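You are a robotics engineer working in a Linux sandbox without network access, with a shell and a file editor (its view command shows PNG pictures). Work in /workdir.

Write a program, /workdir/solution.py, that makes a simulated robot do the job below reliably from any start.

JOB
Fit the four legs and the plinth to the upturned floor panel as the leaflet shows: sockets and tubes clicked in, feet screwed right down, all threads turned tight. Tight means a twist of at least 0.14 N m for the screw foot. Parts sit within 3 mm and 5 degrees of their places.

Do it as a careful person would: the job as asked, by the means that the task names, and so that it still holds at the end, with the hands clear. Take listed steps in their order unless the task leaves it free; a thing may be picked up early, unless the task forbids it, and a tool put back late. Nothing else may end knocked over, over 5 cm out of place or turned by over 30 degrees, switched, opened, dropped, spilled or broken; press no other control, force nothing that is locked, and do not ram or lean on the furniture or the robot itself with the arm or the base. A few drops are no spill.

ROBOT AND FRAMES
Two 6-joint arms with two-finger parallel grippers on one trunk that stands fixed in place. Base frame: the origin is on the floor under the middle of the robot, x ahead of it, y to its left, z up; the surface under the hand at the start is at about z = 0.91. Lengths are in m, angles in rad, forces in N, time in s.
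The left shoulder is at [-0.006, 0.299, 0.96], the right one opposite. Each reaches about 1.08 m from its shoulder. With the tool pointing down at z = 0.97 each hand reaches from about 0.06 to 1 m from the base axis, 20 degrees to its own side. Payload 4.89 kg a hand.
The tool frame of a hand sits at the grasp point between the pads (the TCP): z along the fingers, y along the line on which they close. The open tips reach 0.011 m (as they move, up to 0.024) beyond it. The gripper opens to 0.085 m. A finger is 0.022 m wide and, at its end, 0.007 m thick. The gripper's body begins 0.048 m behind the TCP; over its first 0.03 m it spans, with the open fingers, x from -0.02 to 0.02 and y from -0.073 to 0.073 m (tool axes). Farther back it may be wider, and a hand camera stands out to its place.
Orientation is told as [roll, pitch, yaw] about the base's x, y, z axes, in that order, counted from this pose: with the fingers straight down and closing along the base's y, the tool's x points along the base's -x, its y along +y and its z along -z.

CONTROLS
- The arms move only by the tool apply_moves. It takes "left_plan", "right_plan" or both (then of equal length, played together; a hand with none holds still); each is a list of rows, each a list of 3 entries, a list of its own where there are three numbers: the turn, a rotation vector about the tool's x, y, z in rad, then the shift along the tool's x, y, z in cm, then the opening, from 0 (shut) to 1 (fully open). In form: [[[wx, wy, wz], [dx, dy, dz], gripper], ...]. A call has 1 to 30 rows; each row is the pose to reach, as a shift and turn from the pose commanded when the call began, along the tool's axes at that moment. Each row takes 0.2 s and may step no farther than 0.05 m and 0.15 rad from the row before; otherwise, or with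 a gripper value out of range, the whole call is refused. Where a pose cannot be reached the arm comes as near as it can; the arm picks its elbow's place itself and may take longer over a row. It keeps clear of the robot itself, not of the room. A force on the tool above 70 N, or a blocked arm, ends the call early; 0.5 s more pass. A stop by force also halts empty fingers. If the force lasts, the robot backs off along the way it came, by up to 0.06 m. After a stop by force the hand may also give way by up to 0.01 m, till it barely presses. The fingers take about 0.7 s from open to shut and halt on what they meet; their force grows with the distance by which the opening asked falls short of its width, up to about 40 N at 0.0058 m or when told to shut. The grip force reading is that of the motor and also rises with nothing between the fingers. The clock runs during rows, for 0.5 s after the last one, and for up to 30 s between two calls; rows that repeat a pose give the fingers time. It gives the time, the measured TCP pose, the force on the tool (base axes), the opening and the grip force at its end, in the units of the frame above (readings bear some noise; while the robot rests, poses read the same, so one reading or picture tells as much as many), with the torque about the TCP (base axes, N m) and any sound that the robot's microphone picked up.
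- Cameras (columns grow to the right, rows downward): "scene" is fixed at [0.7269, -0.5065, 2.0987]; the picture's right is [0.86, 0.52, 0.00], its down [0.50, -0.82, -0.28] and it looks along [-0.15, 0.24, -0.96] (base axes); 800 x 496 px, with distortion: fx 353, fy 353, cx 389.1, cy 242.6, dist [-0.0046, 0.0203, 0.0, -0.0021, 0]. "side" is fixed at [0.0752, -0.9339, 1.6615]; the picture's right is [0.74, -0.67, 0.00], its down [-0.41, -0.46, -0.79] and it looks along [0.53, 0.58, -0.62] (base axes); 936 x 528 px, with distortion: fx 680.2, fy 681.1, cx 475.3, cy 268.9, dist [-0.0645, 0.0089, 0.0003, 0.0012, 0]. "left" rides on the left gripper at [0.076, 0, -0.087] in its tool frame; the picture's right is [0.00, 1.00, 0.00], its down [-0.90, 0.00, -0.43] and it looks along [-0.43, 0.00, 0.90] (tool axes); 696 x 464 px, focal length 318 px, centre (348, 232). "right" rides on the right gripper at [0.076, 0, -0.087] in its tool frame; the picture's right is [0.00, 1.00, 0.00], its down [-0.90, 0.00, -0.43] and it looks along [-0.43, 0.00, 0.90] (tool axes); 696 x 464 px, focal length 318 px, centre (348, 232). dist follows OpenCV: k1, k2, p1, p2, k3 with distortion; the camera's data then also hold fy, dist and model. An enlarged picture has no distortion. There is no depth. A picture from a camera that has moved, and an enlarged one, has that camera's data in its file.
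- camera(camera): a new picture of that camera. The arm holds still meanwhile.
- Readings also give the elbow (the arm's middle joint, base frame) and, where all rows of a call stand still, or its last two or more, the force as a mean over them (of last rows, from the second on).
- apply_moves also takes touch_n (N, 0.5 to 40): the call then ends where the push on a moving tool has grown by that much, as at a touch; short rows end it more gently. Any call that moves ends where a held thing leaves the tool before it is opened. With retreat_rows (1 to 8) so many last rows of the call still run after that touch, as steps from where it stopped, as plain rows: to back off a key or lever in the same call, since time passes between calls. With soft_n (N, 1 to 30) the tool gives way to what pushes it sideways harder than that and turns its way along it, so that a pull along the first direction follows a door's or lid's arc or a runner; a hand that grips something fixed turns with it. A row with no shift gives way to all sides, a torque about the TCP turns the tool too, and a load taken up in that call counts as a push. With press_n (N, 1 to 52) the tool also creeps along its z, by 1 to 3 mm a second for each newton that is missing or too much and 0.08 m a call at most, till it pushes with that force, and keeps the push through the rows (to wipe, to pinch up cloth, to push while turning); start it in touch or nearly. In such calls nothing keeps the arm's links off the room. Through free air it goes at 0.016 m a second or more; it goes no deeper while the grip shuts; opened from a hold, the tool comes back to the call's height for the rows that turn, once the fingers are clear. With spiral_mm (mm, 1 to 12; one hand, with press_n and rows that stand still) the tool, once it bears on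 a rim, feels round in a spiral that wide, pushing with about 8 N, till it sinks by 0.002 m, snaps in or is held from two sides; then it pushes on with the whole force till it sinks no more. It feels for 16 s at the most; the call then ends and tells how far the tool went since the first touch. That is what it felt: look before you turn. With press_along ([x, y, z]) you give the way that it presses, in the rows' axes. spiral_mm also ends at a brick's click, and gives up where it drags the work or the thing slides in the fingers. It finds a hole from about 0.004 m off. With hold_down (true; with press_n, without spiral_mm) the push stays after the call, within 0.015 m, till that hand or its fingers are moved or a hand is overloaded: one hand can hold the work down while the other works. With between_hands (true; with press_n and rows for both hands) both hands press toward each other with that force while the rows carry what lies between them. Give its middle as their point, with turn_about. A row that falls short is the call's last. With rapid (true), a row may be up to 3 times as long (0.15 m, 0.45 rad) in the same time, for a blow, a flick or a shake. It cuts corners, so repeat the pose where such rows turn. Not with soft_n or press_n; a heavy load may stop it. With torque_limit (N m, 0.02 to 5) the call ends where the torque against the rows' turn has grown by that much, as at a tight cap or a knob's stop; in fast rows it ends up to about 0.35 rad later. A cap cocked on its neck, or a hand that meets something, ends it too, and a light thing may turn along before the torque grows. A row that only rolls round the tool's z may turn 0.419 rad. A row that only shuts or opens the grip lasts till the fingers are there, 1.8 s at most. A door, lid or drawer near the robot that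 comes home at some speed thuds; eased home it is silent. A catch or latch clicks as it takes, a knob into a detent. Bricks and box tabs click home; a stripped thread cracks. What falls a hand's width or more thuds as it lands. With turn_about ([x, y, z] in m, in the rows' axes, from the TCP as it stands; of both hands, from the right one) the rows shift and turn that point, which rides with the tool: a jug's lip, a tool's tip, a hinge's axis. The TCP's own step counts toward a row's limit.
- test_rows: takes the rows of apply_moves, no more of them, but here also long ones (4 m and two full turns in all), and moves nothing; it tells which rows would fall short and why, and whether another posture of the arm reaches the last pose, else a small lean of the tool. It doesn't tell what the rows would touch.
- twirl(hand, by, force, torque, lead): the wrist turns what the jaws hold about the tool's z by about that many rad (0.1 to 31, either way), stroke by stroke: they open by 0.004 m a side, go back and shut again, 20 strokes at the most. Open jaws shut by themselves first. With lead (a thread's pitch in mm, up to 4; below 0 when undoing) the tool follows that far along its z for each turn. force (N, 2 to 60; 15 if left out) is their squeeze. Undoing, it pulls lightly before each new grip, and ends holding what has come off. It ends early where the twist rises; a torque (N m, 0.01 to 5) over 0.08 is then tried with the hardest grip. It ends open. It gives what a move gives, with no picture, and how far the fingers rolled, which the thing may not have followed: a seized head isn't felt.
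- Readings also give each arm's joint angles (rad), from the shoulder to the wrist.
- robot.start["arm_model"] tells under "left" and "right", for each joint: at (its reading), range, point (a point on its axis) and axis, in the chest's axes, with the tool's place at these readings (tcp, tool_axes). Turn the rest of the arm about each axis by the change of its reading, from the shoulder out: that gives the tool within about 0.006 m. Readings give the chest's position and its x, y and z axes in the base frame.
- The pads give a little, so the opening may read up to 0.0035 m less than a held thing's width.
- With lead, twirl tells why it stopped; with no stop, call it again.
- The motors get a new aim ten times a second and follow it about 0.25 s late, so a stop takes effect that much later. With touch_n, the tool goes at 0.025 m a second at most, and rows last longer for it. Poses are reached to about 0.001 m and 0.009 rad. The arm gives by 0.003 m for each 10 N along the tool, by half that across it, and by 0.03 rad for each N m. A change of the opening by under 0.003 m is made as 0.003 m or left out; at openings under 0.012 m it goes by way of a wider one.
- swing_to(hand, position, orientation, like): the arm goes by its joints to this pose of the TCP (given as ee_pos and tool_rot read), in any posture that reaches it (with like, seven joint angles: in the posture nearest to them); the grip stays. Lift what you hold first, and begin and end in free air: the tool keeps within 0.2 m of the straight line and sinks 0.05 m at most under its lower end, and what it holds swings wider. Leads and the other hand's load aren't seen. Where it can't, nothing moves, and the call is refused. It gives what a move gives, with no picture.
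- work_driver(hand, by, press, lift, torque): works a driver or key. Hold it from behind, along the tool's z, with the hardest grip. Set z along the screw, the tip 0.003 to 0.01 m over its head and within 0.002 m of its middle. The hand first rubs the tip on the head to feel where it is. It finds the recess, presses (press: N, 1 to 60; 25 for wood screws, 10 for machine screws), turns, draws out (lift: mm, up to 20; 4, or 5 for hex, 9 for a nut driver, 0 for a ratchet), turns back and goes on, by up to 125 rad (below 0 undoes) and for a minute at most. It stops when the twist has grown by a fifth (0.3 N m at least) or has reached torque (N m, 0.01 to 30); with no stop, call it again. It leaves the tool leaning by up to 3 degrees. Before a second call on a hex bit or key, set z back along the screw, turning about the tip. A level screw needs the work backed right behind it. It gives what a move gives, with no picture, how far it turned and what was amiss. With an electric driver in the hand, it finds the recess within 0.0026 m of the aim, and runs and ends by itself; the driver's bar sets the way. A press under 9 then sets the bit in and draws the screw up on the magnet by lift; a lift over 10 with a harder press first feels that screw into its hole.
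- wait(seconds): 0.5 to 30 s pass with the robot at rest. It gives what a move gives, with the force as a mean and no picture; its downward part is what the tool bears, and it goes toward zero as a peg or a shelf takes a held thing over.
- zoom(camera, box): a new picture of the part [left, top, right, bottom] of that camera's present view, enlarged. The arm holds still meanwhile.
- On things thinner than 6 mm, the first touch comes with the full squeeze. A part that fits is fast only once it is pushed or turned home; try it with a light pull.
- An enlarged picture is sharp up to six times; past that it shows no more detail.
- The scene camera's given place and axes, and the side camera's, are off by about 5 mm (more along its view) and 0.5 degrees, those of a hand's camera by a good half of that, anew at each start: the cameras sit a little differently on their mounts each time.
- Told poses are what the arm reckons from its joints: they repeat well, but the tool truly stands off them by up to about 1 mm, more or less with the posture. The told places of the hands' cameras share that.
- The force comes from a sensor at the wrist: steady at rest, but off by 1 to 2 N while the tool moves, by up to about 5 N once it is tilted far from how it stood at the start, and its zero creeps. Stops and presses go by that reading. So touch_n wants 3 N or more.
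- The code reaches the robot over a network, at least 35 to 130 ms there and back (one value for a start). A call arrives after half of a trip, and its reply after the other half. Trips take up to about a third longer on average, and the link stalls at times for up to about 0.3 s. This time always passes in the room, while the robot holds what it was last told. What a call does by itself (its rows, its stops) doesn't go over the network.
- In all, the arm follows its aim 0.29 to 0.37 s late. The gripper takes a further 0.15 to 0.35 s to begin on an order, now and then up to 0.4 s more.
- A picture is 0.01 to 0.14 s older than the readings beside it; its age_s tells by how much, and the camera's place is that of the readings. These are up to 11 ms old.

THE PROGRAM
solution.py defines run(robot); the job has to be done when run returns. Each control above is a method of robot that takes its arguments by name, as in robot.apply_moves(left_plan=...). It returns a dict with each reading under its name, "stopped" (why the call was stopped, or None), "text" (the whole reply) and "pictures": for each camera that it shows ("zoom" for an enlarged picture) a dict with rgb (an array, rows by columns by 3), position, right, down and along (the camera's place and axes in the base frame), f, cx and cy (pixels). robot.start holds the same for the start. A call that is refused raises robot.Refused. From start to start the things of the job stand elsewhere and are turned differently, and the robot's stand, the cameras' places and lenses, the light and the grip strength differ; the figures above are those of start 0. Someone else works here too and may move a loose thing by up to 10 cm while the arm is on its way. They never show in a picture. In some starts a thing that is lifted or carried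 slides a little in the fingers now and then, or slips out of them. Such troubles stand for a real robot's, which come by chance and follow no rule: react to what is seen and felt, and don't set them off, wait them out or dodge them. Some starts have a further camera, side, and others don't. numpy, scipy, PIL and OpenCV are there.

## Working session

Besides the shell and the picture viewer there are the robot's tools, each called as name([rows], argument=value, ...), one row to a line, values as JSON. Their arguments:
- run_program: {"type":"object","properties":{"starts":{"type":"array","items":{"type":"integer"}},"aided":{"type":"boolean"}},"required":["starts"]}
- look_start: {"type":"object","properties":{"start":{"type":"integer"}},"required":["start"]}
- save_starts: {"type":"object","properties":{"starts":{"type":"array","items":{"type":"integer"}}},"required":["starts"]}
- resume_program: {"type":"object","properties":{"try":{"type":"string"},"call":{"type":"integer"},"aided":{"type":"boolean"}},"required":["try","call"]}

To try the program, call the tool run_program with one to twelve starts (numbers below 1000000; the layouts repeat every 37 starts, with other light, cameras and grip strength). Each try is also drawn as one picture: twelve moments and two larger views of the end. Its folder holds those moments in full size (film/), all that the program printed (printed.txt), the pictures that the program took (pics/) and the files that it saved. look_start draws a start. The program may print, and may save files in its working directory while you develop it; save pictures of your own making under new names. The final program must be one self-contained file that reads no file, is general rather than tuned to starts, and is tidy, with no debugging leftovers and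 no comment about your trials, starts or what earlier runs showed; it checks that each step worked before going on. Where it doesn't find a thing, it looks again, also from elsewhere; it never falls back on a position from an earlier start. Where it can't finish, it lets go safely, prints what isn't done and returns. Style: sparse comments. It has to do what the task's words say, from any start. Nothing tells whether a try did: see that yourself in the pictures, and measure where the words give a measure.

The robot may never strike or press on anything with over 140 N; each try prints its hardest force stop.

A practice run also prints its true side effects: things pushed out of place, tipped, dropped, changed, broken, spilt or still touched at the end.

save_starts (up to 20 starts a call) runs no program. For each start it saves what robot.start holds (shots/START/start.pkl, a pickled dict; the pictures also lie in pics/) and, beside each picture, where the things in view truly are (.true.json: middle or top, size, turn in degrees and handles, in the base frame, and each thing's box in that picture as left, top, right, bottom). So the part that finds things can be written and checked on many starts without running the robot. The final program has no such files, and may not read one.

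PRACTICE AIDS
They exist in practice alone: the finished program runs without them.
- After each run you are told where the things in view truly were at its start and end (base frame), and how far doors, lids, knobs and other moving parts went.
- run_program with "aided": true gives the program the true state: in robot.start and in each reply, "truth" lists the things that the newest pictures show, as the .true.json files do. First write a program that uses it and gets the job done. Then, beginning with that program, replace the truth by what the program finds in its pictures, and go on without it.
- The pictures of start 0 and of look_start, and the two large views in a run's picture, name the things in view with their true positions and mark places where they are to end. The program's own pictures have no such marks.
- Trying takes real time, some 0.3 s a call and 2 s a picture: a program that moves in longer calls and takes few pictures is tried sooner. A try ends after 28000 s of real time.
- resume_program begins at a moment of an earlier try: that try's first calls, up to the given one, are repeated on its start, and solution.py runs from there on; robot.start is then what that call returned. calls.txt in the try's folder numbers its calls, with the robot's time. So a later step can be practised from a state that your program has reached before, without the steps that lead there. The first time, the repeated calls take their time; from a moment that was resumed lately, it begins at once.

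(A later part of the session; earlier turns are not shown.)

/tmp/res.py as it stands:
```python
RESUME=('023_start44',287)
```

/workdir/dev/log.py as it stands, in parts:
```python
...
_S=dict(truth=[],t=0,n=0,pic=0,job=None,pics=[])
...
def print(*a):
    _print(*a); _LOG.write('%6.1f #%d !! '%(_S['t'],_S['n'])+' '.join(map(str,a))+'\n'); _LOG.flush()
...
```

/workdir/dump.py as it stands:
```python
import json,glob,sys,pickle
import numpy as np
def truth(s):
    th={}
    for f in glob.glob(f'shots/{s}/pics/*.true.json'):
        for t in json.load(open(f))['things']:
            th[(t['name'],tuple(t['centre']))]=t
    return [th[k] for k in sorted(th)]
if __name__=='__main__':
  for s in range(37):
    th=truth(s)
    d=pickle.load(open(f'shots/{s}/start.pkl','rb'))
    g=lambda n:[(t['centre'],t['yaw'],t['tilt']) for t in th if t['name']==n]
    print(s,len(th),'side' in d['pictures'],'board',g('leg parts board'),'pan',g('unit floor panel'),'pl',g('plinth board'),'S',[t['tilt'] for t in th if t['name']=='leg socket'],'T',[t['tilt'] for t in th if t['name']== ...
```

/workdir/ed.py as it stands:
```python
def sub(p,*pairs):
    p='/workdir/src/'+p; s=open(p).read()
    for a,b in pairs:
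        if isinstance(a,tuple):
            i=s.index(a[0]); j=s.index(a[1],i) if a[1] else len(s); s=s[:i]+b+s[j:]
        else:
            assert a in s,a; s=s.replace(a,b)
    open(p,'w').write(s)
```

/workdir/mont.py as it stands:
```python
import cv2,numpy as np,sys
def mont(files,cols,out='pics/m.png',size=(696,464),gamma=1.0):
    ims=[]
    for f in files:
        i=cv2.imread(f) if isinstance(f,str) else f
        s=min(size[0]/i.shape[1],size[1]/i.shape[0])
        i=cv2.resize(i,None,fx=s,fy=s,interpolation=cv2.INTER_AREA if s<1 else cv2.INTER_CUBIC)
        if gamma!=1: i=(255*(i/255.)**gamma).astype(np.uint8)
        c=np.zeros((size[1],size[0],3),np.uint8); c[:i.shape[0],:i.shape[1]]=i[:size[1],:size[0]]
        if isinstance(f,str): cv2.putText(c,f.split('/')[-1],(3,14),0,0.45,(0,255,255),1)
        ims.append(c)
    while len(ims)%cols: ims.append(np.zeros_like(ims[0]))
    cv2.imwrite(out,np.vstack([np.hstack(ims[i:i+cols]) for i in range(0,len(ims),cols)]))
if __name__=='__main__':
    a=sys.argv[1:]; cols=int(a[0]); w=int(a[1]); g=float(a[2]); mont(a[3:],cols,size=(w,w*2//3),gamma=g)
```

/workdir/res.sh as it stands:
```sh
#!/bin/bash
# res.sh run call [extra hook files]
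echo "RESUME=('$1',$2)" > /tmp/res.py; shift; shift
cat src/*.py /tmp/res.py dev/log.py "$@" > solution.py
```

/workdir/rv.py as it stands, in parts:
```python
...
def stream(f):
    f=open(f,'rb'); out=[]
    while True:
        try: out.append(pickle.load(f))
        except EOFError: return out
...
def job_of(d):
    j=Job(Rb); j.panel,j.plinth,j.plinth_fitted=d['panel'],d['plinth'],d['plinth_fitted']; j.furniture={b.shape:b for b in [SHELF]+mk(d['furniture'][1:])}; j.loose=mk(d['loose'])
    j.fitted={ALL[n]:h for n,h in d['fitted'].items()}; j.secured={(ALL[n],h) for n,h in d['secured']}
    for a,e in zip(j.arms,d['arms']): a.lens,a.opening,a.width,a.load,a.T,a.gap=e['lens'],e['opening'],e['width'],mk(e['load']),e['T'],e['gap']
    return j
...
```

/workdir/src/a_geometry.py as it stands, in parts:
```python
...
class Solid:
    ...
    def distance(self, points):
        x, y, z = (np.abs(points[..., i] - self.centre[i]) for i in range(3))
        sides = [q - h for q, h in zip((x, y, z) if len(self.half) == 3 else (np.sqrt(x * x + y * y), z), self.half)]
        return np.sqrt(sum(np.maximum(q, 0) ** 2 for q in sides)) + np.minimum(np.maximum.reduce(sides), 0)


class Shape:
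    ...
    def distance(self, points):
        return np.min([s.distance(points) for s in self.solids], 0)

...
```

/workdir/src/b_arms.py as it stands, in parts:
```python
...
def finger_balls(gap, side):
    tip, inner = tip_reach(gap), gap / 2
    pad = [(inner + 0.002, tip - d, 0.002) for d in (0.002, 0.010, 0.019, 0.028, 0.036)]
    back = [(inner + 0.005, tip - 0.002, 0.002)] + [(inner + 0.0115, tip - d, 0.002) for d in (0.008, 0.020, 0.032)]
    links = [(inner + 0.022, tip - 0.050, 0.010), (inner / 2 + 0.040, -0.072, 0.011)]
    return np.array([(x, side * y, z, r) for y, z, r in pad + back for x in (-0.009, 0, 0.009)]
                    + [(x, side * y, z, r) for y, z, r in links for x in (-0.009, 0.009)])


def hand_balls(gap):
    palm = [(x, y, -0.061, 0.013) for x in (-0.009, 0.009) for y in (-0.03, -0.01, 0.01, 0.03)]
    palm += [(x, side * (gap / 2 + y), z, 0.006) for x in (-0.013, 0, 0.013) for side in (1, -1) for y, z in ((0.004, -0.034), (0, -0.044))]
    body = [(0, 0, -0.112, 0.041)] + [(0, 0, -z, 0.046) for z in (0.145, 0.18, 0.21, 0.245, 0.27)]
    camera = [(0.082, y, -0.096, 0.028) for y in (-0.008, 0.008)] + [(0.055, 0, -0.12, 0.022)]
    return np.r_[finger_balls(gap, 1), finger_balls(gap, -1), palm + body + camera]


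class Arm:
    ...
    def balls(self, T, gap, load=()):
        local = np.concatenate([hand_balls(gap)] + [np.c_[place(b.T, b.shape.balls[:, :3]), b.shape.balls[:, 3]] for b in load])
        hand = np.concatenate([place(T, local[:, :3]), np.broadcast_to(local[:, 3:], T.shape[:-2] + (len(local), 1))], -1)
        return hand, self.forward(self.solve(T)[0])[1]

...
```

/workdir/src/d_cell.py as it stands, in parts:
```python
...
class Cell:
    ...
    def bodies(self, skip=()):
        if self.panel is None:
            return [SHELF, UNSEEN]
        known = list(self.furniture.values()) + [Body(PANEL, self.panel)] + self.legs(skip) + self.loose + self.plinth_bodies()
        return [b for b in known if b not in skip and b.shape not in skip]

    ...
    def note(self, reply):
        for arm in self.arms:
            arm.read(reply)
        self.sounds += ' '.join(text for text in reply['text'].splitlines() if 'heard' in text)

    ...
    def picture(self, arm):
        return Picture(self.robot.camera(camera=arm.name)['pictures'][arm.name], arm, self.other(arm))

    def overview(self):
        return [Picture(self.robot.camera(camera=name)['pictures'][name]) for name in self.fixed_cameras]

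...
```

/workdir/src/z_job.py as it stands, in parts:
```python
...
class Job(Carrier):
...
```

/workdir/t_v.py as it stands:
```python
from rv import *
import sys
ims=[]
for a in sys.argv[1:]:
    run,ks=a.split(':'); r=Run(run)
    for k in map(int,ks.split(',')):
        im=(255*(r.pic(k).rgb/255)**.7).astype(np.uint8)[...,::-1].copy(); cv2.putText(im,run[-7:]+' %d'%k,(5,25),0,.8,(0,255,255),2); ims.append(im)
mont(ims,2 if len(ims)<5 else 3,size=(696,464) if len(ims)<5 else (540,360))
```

View /workdir/pics/m.png

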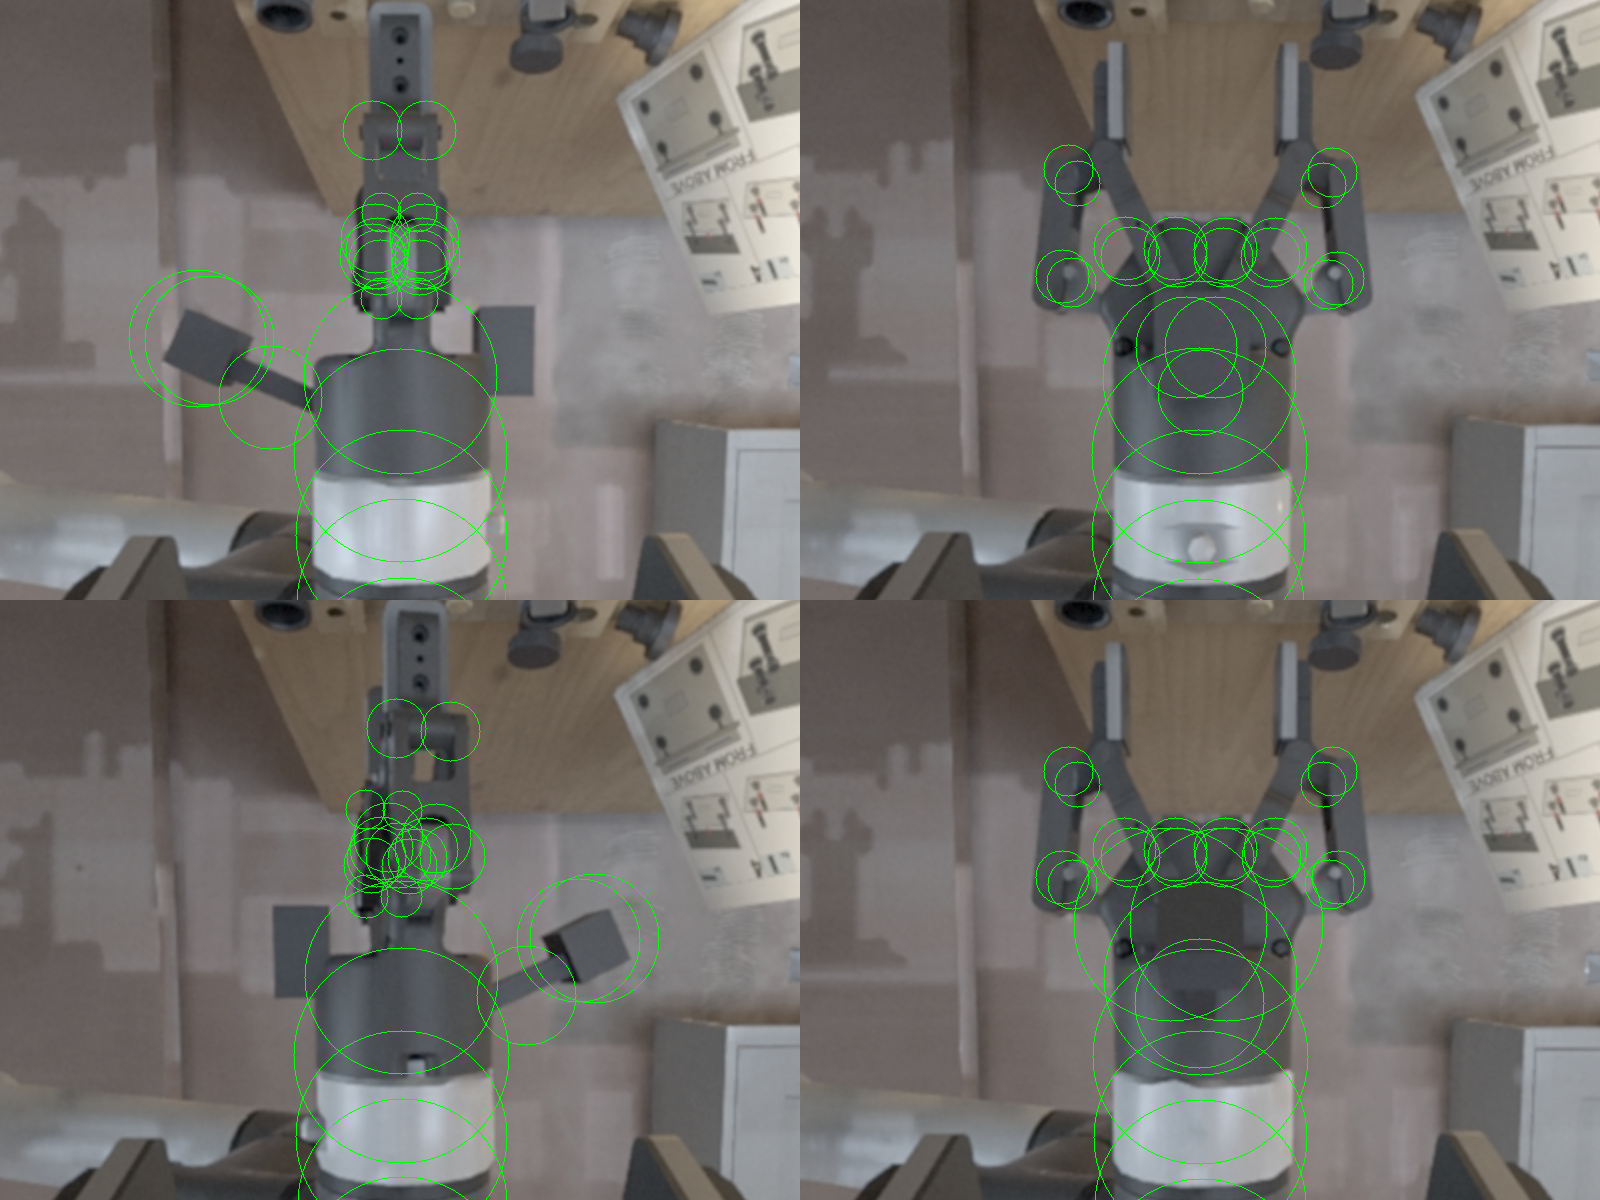

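```bash
cd /workdir && cp -r src bak/src_023 && python3 - <<'E'
from ed import sub
sub('b_arms.py',
("    links = [(inner + 0.022, tip - 0.050, 0.010), (inner / 2 + 0.040, -0.072, 0.011)]\n",
 "    links = np.linspace((inner + 0.022, tip - 0.050, 0.010), (inner / 2 + 0.041, -0.072, 0.011), 3)\n"),
("    return np.r_[finger_balls(gap, 1), finger_balls(gap, -1), palm + body + camera]",
 "    box = [(-0.046, y, z, 0.011) for y in (-0.009, 0.009) for z in (-0.087, -0.112)]\n    return np.r_[finger_balls(gap, 1), finger_balls(gap, -1), palm + body + camera + box]"))
E
cat off.py | head -20; cat > t_x.py <<'E'
from rv import *
for d in sorted(glob.glob('runs/02[23]_*')):
    out=[]
    for s in stream(d+'/states.pkl'):
        if s['panel'] is None: continue
        j=job_of(s)
        for a in j.arms:
            B=a.balls(a.T,a.gap)[0][-4:]
            g,n=min(((b.distance(B[:,:3])-B[:,3]).min(),b.shape.name) for b in j.bodies() if b.shape.name!='unseen')
            if g<.004: out.append((s['n'],a.name[0],n,round(g*1e3)))
    print(d[-10:],out[:8])
E
python3 t_x.py
```

```text
# offline helpers: load src, collected data
import glob,pickle,time,numpy as np,cv2
for f in sorted(glob.glob('/workdir/src/*.py')): exec(compile(open(f).read(),f,'exec'),globals())
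from mont import mont
class FA:
    def __init__(s,name,lens): s.name=name; s.lens=lens; s.gap=0.085
def load(path):
    d=pickle.load(open(path,'rb')); arms={n:FA(n,l) for n,l in d['lens'].items()}
    pics=[]; th={}
    for e in d['log']:
        a=arms.get(e['cam'])
        if a: a.gap=e['gap']
        p=Picture(e['data'],a); p.tag=e['tag']; p.cam=e['cam']; pics.append(p)
        t=e['truth']
        if t:
            for x in (t['things'] if isinstance(t,dict) else t): th[(x['name'],tuple(x['centre']))]=x
    d['pics']=pics; d['truth']=[th[k] for k in sorted(th)]; d['arms']=arms
    return d
def draw(p,bodies,gamma=0.7,scale=1,col=(0,255,0),im=None):
    if im is None:
22_start38 []
22_start39 []
22_start40 [(212, 'r', 'tube', 2), (213, 'r', 'tube', 2), (296, 'r', 'tube', -1), (297, 'r', 'tube', -1)]
22_start48 [(656, 'l', 'tray', 2), (657, 'l', 'tray', 2)]
22_start60 []
22_start64 []
22_start65 [(334, 'r', 'board', -2), (335, 'r', 'board', -2), (336, 'r', 'board', -2), (337, 'r', 'board', -2), (338, 'r', 'board', -1), (339, 'r', 'board', -1), (340, 'r', 'board', -1), (341, 'r', 'board', -1)]
22_start69 [(180, 'l', 'tray', 3), (203, 'r', 'tray', 2)]
23_start38 []
23_start43 [(303, 'l', 'tube', -5)]
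23_start44 [(288, 'r', 'tube', -3), (289, 'r', 'tube', -3), (290, 'r', 'tube', -3), (324, 'r', 'tube', -3), (325, 'r', 'tube', -3), (326, 'r', 'tube', -3), (360, 'r', 'tube', -3), (361, 'r', 'tube', -3)]
23_start46 [(204, 'r', 'tube', -4), (205, 'r', 'tube', -4), (520, 'r', 'board', 4), (521, 'r', 'board', 4)]
23_start47 [(205, 'r', 'foot', 1), (206, 'r', 'foot', -1), (207, 'r', 'foot', -1), (208, 'r', 'foot', -1), (209, 'r', 'foot', 0), (210, 'r', 'foot', -3)]
23_start49 []
23_start60 [(168, 'r', 'tube', 1), (169, 'r', 'tube', 1), (170, 'r', 'tube', 1), (171, 'r', 'tube', 1)]
23_start62 [(311, 'r', 'tube', -4), (312, 'r', 'tube', -4)]
```

```bash
cd /workdir && cat t_pl.py t_pl3.py t_tight.py t_plan3.py
```

```text
from rv import *
from dump import truth
def tcell(s):
    T={t['name']:t for t in truth(s)}; j=Job(Rb); pa,pl=T['unit floor panel'],T['plinth board']
    y=(pa['yaw']+180)%180-90
    j.panel=pose([*pa['centre'][:2],PANEL_Z])@turn(EZ,rad(y if s!=29 else -90))
    j.plinth=pose([*pl['centre'][:2],pl['centre'][2]-.0725])@turn(EZ,rad(pl['yaw']+90))@along(EX,-.0285)
    if abs(rad(pl['yaw']+90))<1.5 and s in (3,6,7,8,10,25,28): j.plinth=j.plinth@along(EX,.0285)@turn(EZ,np.pi)@along(EX,-.0285)
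    j.furniture[TRAY]=Body(TRAY,pose([*pa['centre'][:2],TRAY_Z])); j.furniture[STAND]=Body(STAND,j.plinth)
    j.furniture[LEAFLET]=Body(LEAFLET,pose([pa['centre'][0]+.35,pa['centre'][1]-.5,TABLE_Z])@turn(EZ,-.2)@turn(EY,.42))
    j.loose=[Body(FOOT,pose(t['centre'])@pose(-FOOT.middle)) for n,t in T.items() if 'foot' in n]
    j.fitted[SOCKET]={0,1,2,3}; j.fitted[TUBE]={0,1,2,3}
    return j,pa,pl
if __name__=='__main__':
  import time
  for s in range(37):
    j,pa,pl=tcell(s); t=time.time(); g,c=j.plan_rings(j.plinth)
    f=lambda G:(round(np.degrees(np.arccos(-G[2,2]))),round(np.degrees(np.arctan2(G[1,2],G[0,2]))))
    print(s,pa['yaw'],pl['yaw'],j.plinth[:2,3].round(2),round(c,2),g and [f(G) for G in g.values()],round(time.time()-t,1))
from t_pl import *
import time
for s in (3,6,7,8,10,25,28):
    j,_,_=tcell(s)
    for k in range(4):
        t=time.time()
        if j.plan_rings(j.plinth)[0]: print('   rings ok'); break
        p=j.plan_turn(j.plinth)
        print(s,Body(BOARD,j.plinth).middle.round(2),round(time.time()-t,1),p and (p[0].name,'tilt',round(np.degrees(np.arccos(-p[1][2,2]*.99999))),'tip',round(np.degrees(norm(rotvec(inv(j.plinth)@p[3][1])))),len(p[3]),(inv(j.panel)@p[3][-1])[:2,3].round(3)))
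        if not p: break
        j.plinth=p[3][-1]
from t_pl import *
import sys,time
for s in map(int,sys.argv[1:]):
    j,pa,pl=tcell(s); j.plinth_fitted=True; j.fitted[FOOT]={0,1,2,3}; j.loose=[]; out=[]; t=time.time()
    for h in range(4):
        tl=lambda T:round(np.degrees(np.arccos(-T[2,2]*.99999)))
        try:
            holder,T,start=j.plan_tightening(h); r='%s%d,%d'%(holder.name[0],tl(T),tl(start))
        except Mishap: r='NONE'
        arm=j.arm_for(j.seat(FOOT,h)[:3,3]); st,an=j.stroke(arm,h,.009)
        r+='/%.1f,%d'%(an,tl(st))
        out.append(r)
    print(s,*out,round(time.time()-t),flush=True)
from t_plan2 import *
for s in [0,1,2,3,4,5,6,7,8,9,10,11,17,23,25,29][int(sys.argv[1])::2]:
    c=cell2(s); out=[]; t=time.time()
    for shape in PARTS:
        if shape is FOOT: c.plinth_fitted=True
        for _ in range(4):
            try: part,arm,hole=c.choose(shape)
            except Mishap as m: out.append(str(m)); c.fitted[shape]={0,1,2,3}; break
            g,cost=c.plan_pick(arm,part,hole); hold=c.hold_and_targets(shape,hole)[0]; T=c.picking(arm,part,hold,g[None])[0][0]
            if cost>3 or hole is None or arm is not c.arm_for(part.middle): out.append('%s%s%s %.1f t%d b%d o%d y%.1f r%.1f'%(shape.name[0],arm.name[0],hole,cost,np.degrees(np.arccos(-T[2,2])),np.degrees(g[0]),g[4]*1e3,g[5]*1e3,1e3*c.room(arm,T,hold.width+g[4],[part])))
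            c.loose.remove(part); c.fitted[shape].add(hole if hole is not None else min({0,1,2,3}-c.fitted[shape]))
    print(s,'%.0fs'%(time.time()-t),' | '.join(out),flush=True)
```

```bash
cd /workdir && export OMP_NUM_THREADS=1; (python3 t_pl.py | awk '{printf "%s:%s ", $1, $0 ~ /None/ ? "NONE" : "ok"}'; echo; python3 t_pl3.py; python3 t_plan3.py 0) > /tmp/a.txt 2>&1 &
(python3 t_tight.py 0 1 2 5 7 9 11 12 17 20 23 27 29 31 33 36; python3 t_plan3.py 1) > /tmp/b.txt 2>&1; wait; cat /tmp/a.txt /tmp/b.txt | cut -c1-260
```

```text
0:ok 1:ok 2:ok 3:NONE 4:ok 5:ok 6:NONE 7:NONE 8:NONE 9:ok 10:NONE 11:ok 12:ok 13:ok 14:ok 15:ok 16:ok 17:ok 18:ok 19:ok 20:ok 21:ok 22:ok 23:ok 24:ok 25:NONE 26:ok 27:ok 28:NONE 29:NONE 30:NONE 31:ok 32:ok 33:ok 34:ok 35:ok 36:ok 
3 [0.84 0.1  0.99] 2.0 ('left', 'tilt', 20, 'tip', 0, 50, array([-0.066,  0.1  ]))
   rings ok
6 [0.9  0.02 0.99] 2.1 ('left', 'tilt', 20, 'tip', 14, 52, array([-0.066,  0.1  ]))
   rings ok
7 [0.83 0.09 0.99] 1.7 ('left', 'tilt', 20, 'tip', 0, 53, array([-0.066,  0.1  ]))
   rings ok
8 [0.95 0.03 0.98] 2.1 ('left', 'tilt', 20, 'tip', 21, 52, array([-0.066,  0.1  ]))
   rings ok
10 [0.89 0.01 0.99] 2.5 ('left', 'tilt', 20, 'tip', 14, 49, array([-0.066,  0.1  ]))
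   rings ok
25 [0.89 0.16 0.99] 2.4 ('left', 'tilt', 0, 'tip', 14, 49, array([-0.066,  0.1  ]))
   rings ok
28 [ 1.01 -0.13  0.99] 2.5 ('right', 'tilt', 35, 'tip', 28, 11, array([0.165, 0.   ]))
28 [ 0.89 -0.15  1.01] 12.2 None
0 16s tr3 3.2 t21 b77 o20 y-0.6 r2.9
2 14s 
4 12s tl0 3.4 t25 b76 o20 y0.2 r1.0
6 11s 
8 16s tr3 3.7 t24 b-82 o20 y-0.1 r1.3
10 12s 
17 11s 
25 11s 
0 l70,0/5.6,0 r70,12/5.6,0 l80,0/5.6,0 l70,0/5.6,0 1
1 l70,24/5.6,0 r70,24/5.6,0 l90,0/5.6,0 l70,0/5.6,0 1
2 l70,36/5.6,0 r70,36/5.7,0 l70,0/5.6,0 l70,0/5.6,0 1
5 l70,0/5.6,0 r70,36/5.6,0 l80,0/5.6,0 l70,0/5.6,0 1
7 l70,0/5.6,0 r70,24/5.6,0 l90,0/5.6,0 l70,0/5.6,0 1
9 l70,0/5.6,0 r70,24/5.6,0 l90,0/5.6,0 l70,0/5.6,0 1
11 l70,36/2.5,24 r70,48/2.8,12 l70,0/5.6,0 l70,0/5.6,0 1
12 l70,0/5.6,0 r70,24/5.6,0 l90,0/5.6,0 l70,0/5.6,0 1
17 l70,24/5.6,0 r70,36/5.6,0 l70,0/5.6,0 l70,0/5.6,0 1
20 l70,12/2.7,12 r70,48/5.6,0 l70,0/5.6,0 l70,0/5.6,0 1
23 l70,12/2.5,12 r70,48/5.6,0 l70,0/5.6,0 l70,0/5.6,0 1
27 l70,0/5.6,0 r70,12/5.6,0 l90,0/5.6,0 l70,0/5.6,0 1
29 l70,0/5.6,0 l80,0/5.6,0 l60,24/5.6,0 l90,0/5.7,0 1
31 l70,24/5.6,0 r70,0/5.6,0 l80,0/5.6,0 l70,0/5.6,0 1
33 l70,12/5.6,0 r70,36/5.7,0 l70,0/5.6,0 l70,0/5.6,0 1
36 l70,0/5.6,0 r70,24/5.6,0 l90,0/5.6,0 l70,0/5.6,0 1
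1 14s 
3 13s 
5 10s 
7 12s 
9 11s 
11 14s flNone 2.2 t40 b139 o20 y0.8 r17.9
23 13s flNone 2.2 t61 b118 o20 y-0.1 r16.3
29 11s 
```

```bash
cd /workdir && python3 - <<'E'
from dump import truth
for s in (29,30):
    for t in truth(s):
        if 'leg ' not in t['name'][:4] and 'foot' not in t['name'] or 'board' in t['name']: print(s,{k:v for k,v in t.items() if k in('name','centre','size','yaw','tilt')})
import cv2,glob,numpy as np
print(glob.glob('shots/30/pics/*.png'))
ims=[]
for s in (29,30):
    a=cv2.imread(glob.glob(f'shots/{s}/pics/*scene.png')[0]); ims.append(cv2.resize(a[60:400,150:700],None,fx=1.5,fy=1.5))
    f=glob.glob(f'shots/{s}/pics/*side.png') or glob.glob(f'shots/{s}/pics/*right.png'); ims.append(cv2.resize(cv2.imread(f[0]),(825,510)))
cv2.imwrite('pics/m.png',np.vstack([np.hstack(ims[:2]),np.hstack(ims[2:])]))
E
```

```text
29 {'name': 'leg parts board', 'centre': [0.639, 0.0, 0.925], 'size': [0.8, 0.335, 0.031], 'yaw': -90.0, 'tilt': 0}
29 {'name': 'plinth board', 'centre': [0.893, 0.068, 0.991], 'size': [0.4, 0.083, 0.145], 'yaw': -95.0, 'tilt': 0}
29 {'name': 'unit floor panel', 'centre': [0.63, 0.014, 0.928], 'size': [0.364, 0.301, 0.018], 'yaw': 179.0, 'tilt': 0}
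30 {'name': 'leg parts board', 'centre': [0.683, -0.11, 0.925], 'size': [0.8, 0.335, 0.031], 'yaw': -91.0, 'tilt': 0}
30 {'name': 'plinth board', 'centre': [1.088, -0.121, 0.947], 'size': [0.4, 0.083, 0.145], 'yaw': 84.0, 'tilt': 42}
30 {'name': 'unit floor panel', 'centre': [0.683, -0.11, 0.928], 'size': [0.364, 0.301, 0.018], 'yaw': -91.0, 'tilt': 0}
['shots/30/pics/000_scene.png', 'shots/30/pics/000_left.png', 'shots/30/pics/000_right.png', 'shots/30/pics/000_side.png']
```

View /workdir/pics/m.png

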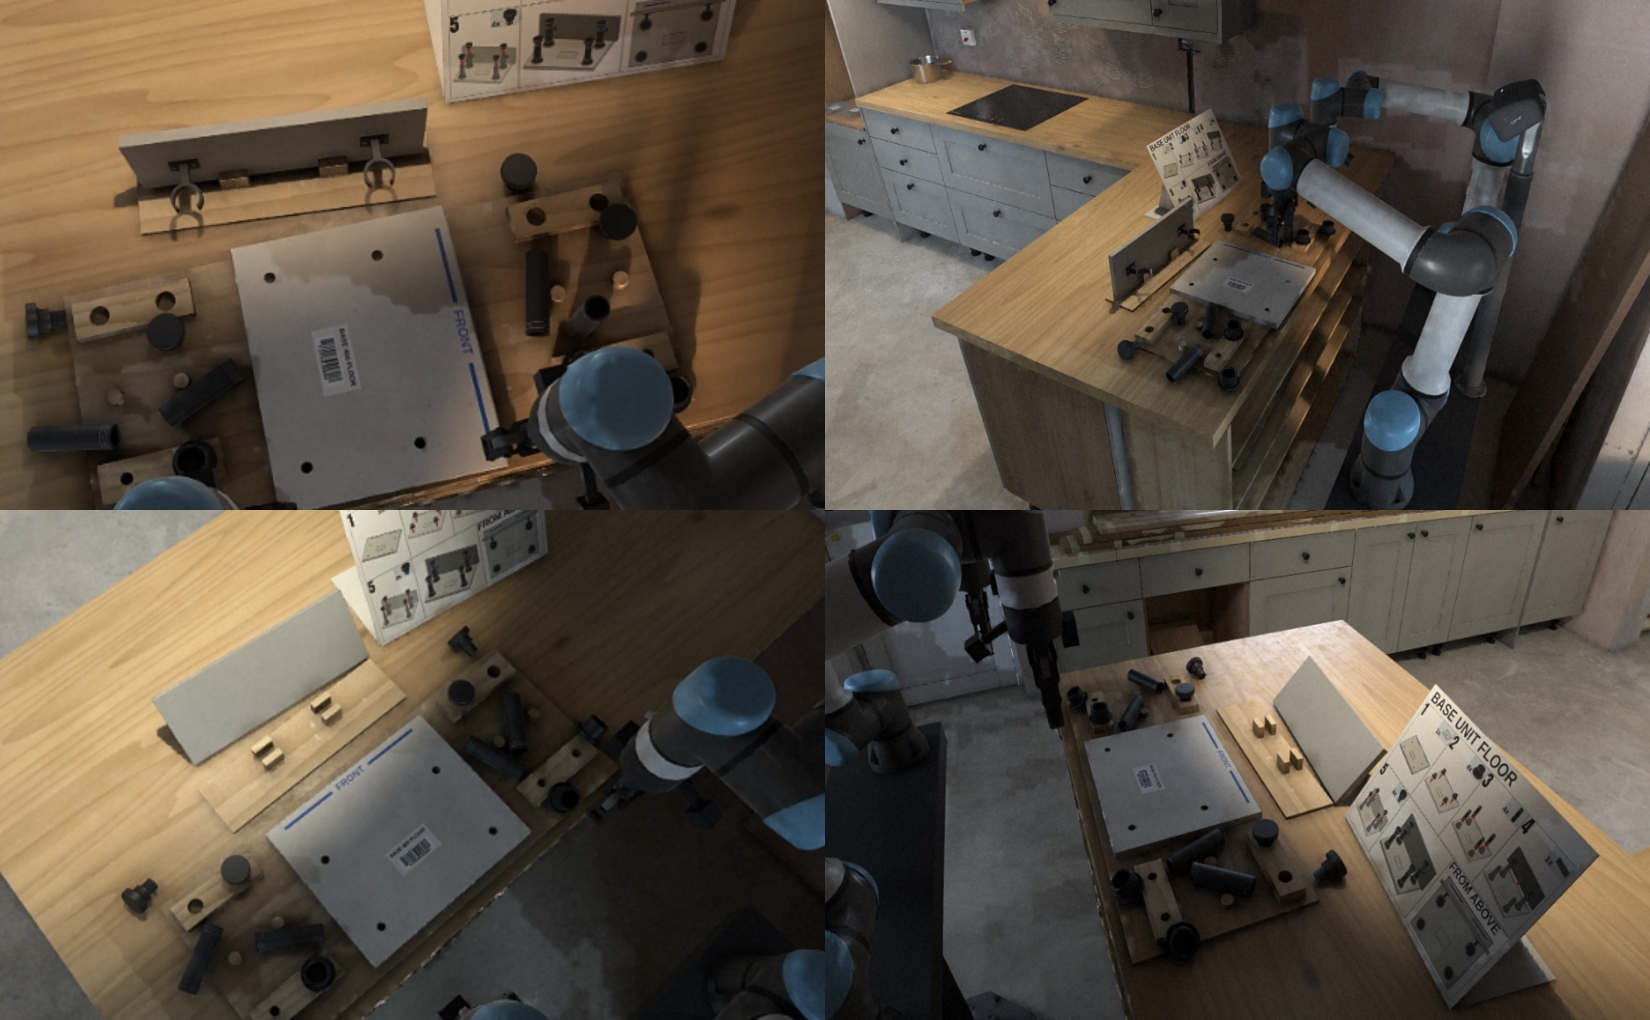

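```bash
cd /workdir && cat > /tmp/h.py <<'E'
def _run(robot):
    j=Job(robot)
    def tr():
        print([(t['centre'],t['yaw'],t['tilt']) for t in _S['truth'] if t['name']=='plinth board'])
    for a in j.arms: print(a.name,a.gap,a.T[:3,3].round(3),a.force,a.torque)
    for a in j.arms: j.picture(a); tr()
    j.overview(); tr()
    j.note(robot.wait(seconds=5))
    for a in j.arms: print(a.name,a.gap,a.T[:3,3].round(3),a.force,a.torque)
    for a in j.arms: j.picture(a); tr()
    j.overview(); tr()
E
./res.sh 023_start60 279 /tmp/h.py
```

```text
(no output)
```

resume_program(try="023_start60", call=279, aided=true)

```text
start 60: the program ran to its end; ended at 611 s after 7 calls; force stops 0; side effects: legs plinth is still touched; picture: runs/027_start60/film.png
truly, at the start (base frame, m): unit floor panel middle [0.739, -0.15, 0.928], turned -90.0 degrees; plinth board middle [1.003, -0.153, 0.991], turned -91.0 degrees; leg socket middle [0.596, 0.092, 0.941], turned -136.0 degrees; leg socket middle [0.64, 0.255, 0.938], turned -175.0 degrees; leg socket middle [0.583, -0.485, 0.94], turned -20.0 degrees; leg socket middle [0.67, -0.575, 0.932], turned -17.0 degrees; leg tube middle [0.708, 0.111, 0.935], turned -120.0 degrees; leg tube middle [0.779, 0.135, 0.935], turned 149.0 degrees; leg tube middle [0.713, -0.419, 0.935], turned -114.0 degrees; leg tube middle [0.765, -0.569, 0.932], turned -90.0 degrees; screw foot middle [0.931, 0.17, 0.929], turned 70.0 degrees; screw foot middle [0.86, 0.327, 0.935], turned -153.0 degrees; screw foot middle [0.822, -0.496, 0.945], turned -140.0 degrees; screw foot middle [0.782, -0.406, 0.944], turned 16.0 degrees
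truly, at the end (base frame, m): unit floor panel middle [0.74, -0.15, 0.928], turned -90.0 degrees; plinth board middle [0.939, -0.15, 1.04], turned -98.0 degrees; leg socket middle [0.634, -0.02, 0.948], turned -178.0 degrees; leg socket middle [0.784, -0.02, 0.948], turned 91.0 degrees; leg socket middle [0.634, -0.28, 0.948], turned 114.0 degrees; leg socket middle [0.784, -0.28, 0.948], turned 66.0 degrees; leg tube middle [0.634, -0.02, 1.0], turned 151.0 degrees; leg tube middle [0.784, -0.02, 1.0], turned 151.0 degrees; leg tube middle [0.634, -0.28, 1.0], turned -177.0 degrees; leg tube middle [0.784, -0.28, 1.0], turned -77.0 degrees; screw foot middle [0.931, 0.17, 0.929], turned 70.0 degrees; screw foot middle [0.86, 0.327, 0.935], turned -153.0 degrees; screw foot middle [0.822, -0.496, 0.945], turned -140.0 degrees; screw foot middle [0.782, -0.406, 0.944], turned 16.0 degrees; plinth stand middle [1.014, -0.153, 0.929], turned -91.0 degrees; leg parts board middle [0.739, -0.15, 0.925], turned -90.0 degrees
left 0.0409 [ 0.924 -0.019  1.088] [ 0.8  4.1 -0.2] [-0.23 -0.09  0.6 ]
right 0.0 [ 0.92  -0.282  1.089] [-0.7 -0.8 -0.9] [ 0.13 -0.14  0.03]
[([0.939, -0.15, 1.04], -98.0, 29)]
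[([0.939, -0.15, 1.04], -98.0, 29)]
[([0.939, -0.15, 1.04], -98.0, 29)]
left 0.0409 [ 0.924 -0.019  1.088] [-2.3  3.7 -0.6] [-0.04  0.17  0.07]
right 0.0 [ 0.919 -0.282  1.089] [ 0.  -0.9 -0.4] [ 0.11 -0.03  0.06]
[([0.939, -0.15, 1.04], -98.0, 29)]
[([0.939, -0.15, 1.04], -98.0, 29)]
[([0.939, -0.15, 1.04], -98.0, 29)]
end t=611 calls 286 pics 6 cpu 1
```

```bash
cd /workdir && python3 t_v.py 027_start60:1,2,3,4,5,6
```

```text
(no output)
```

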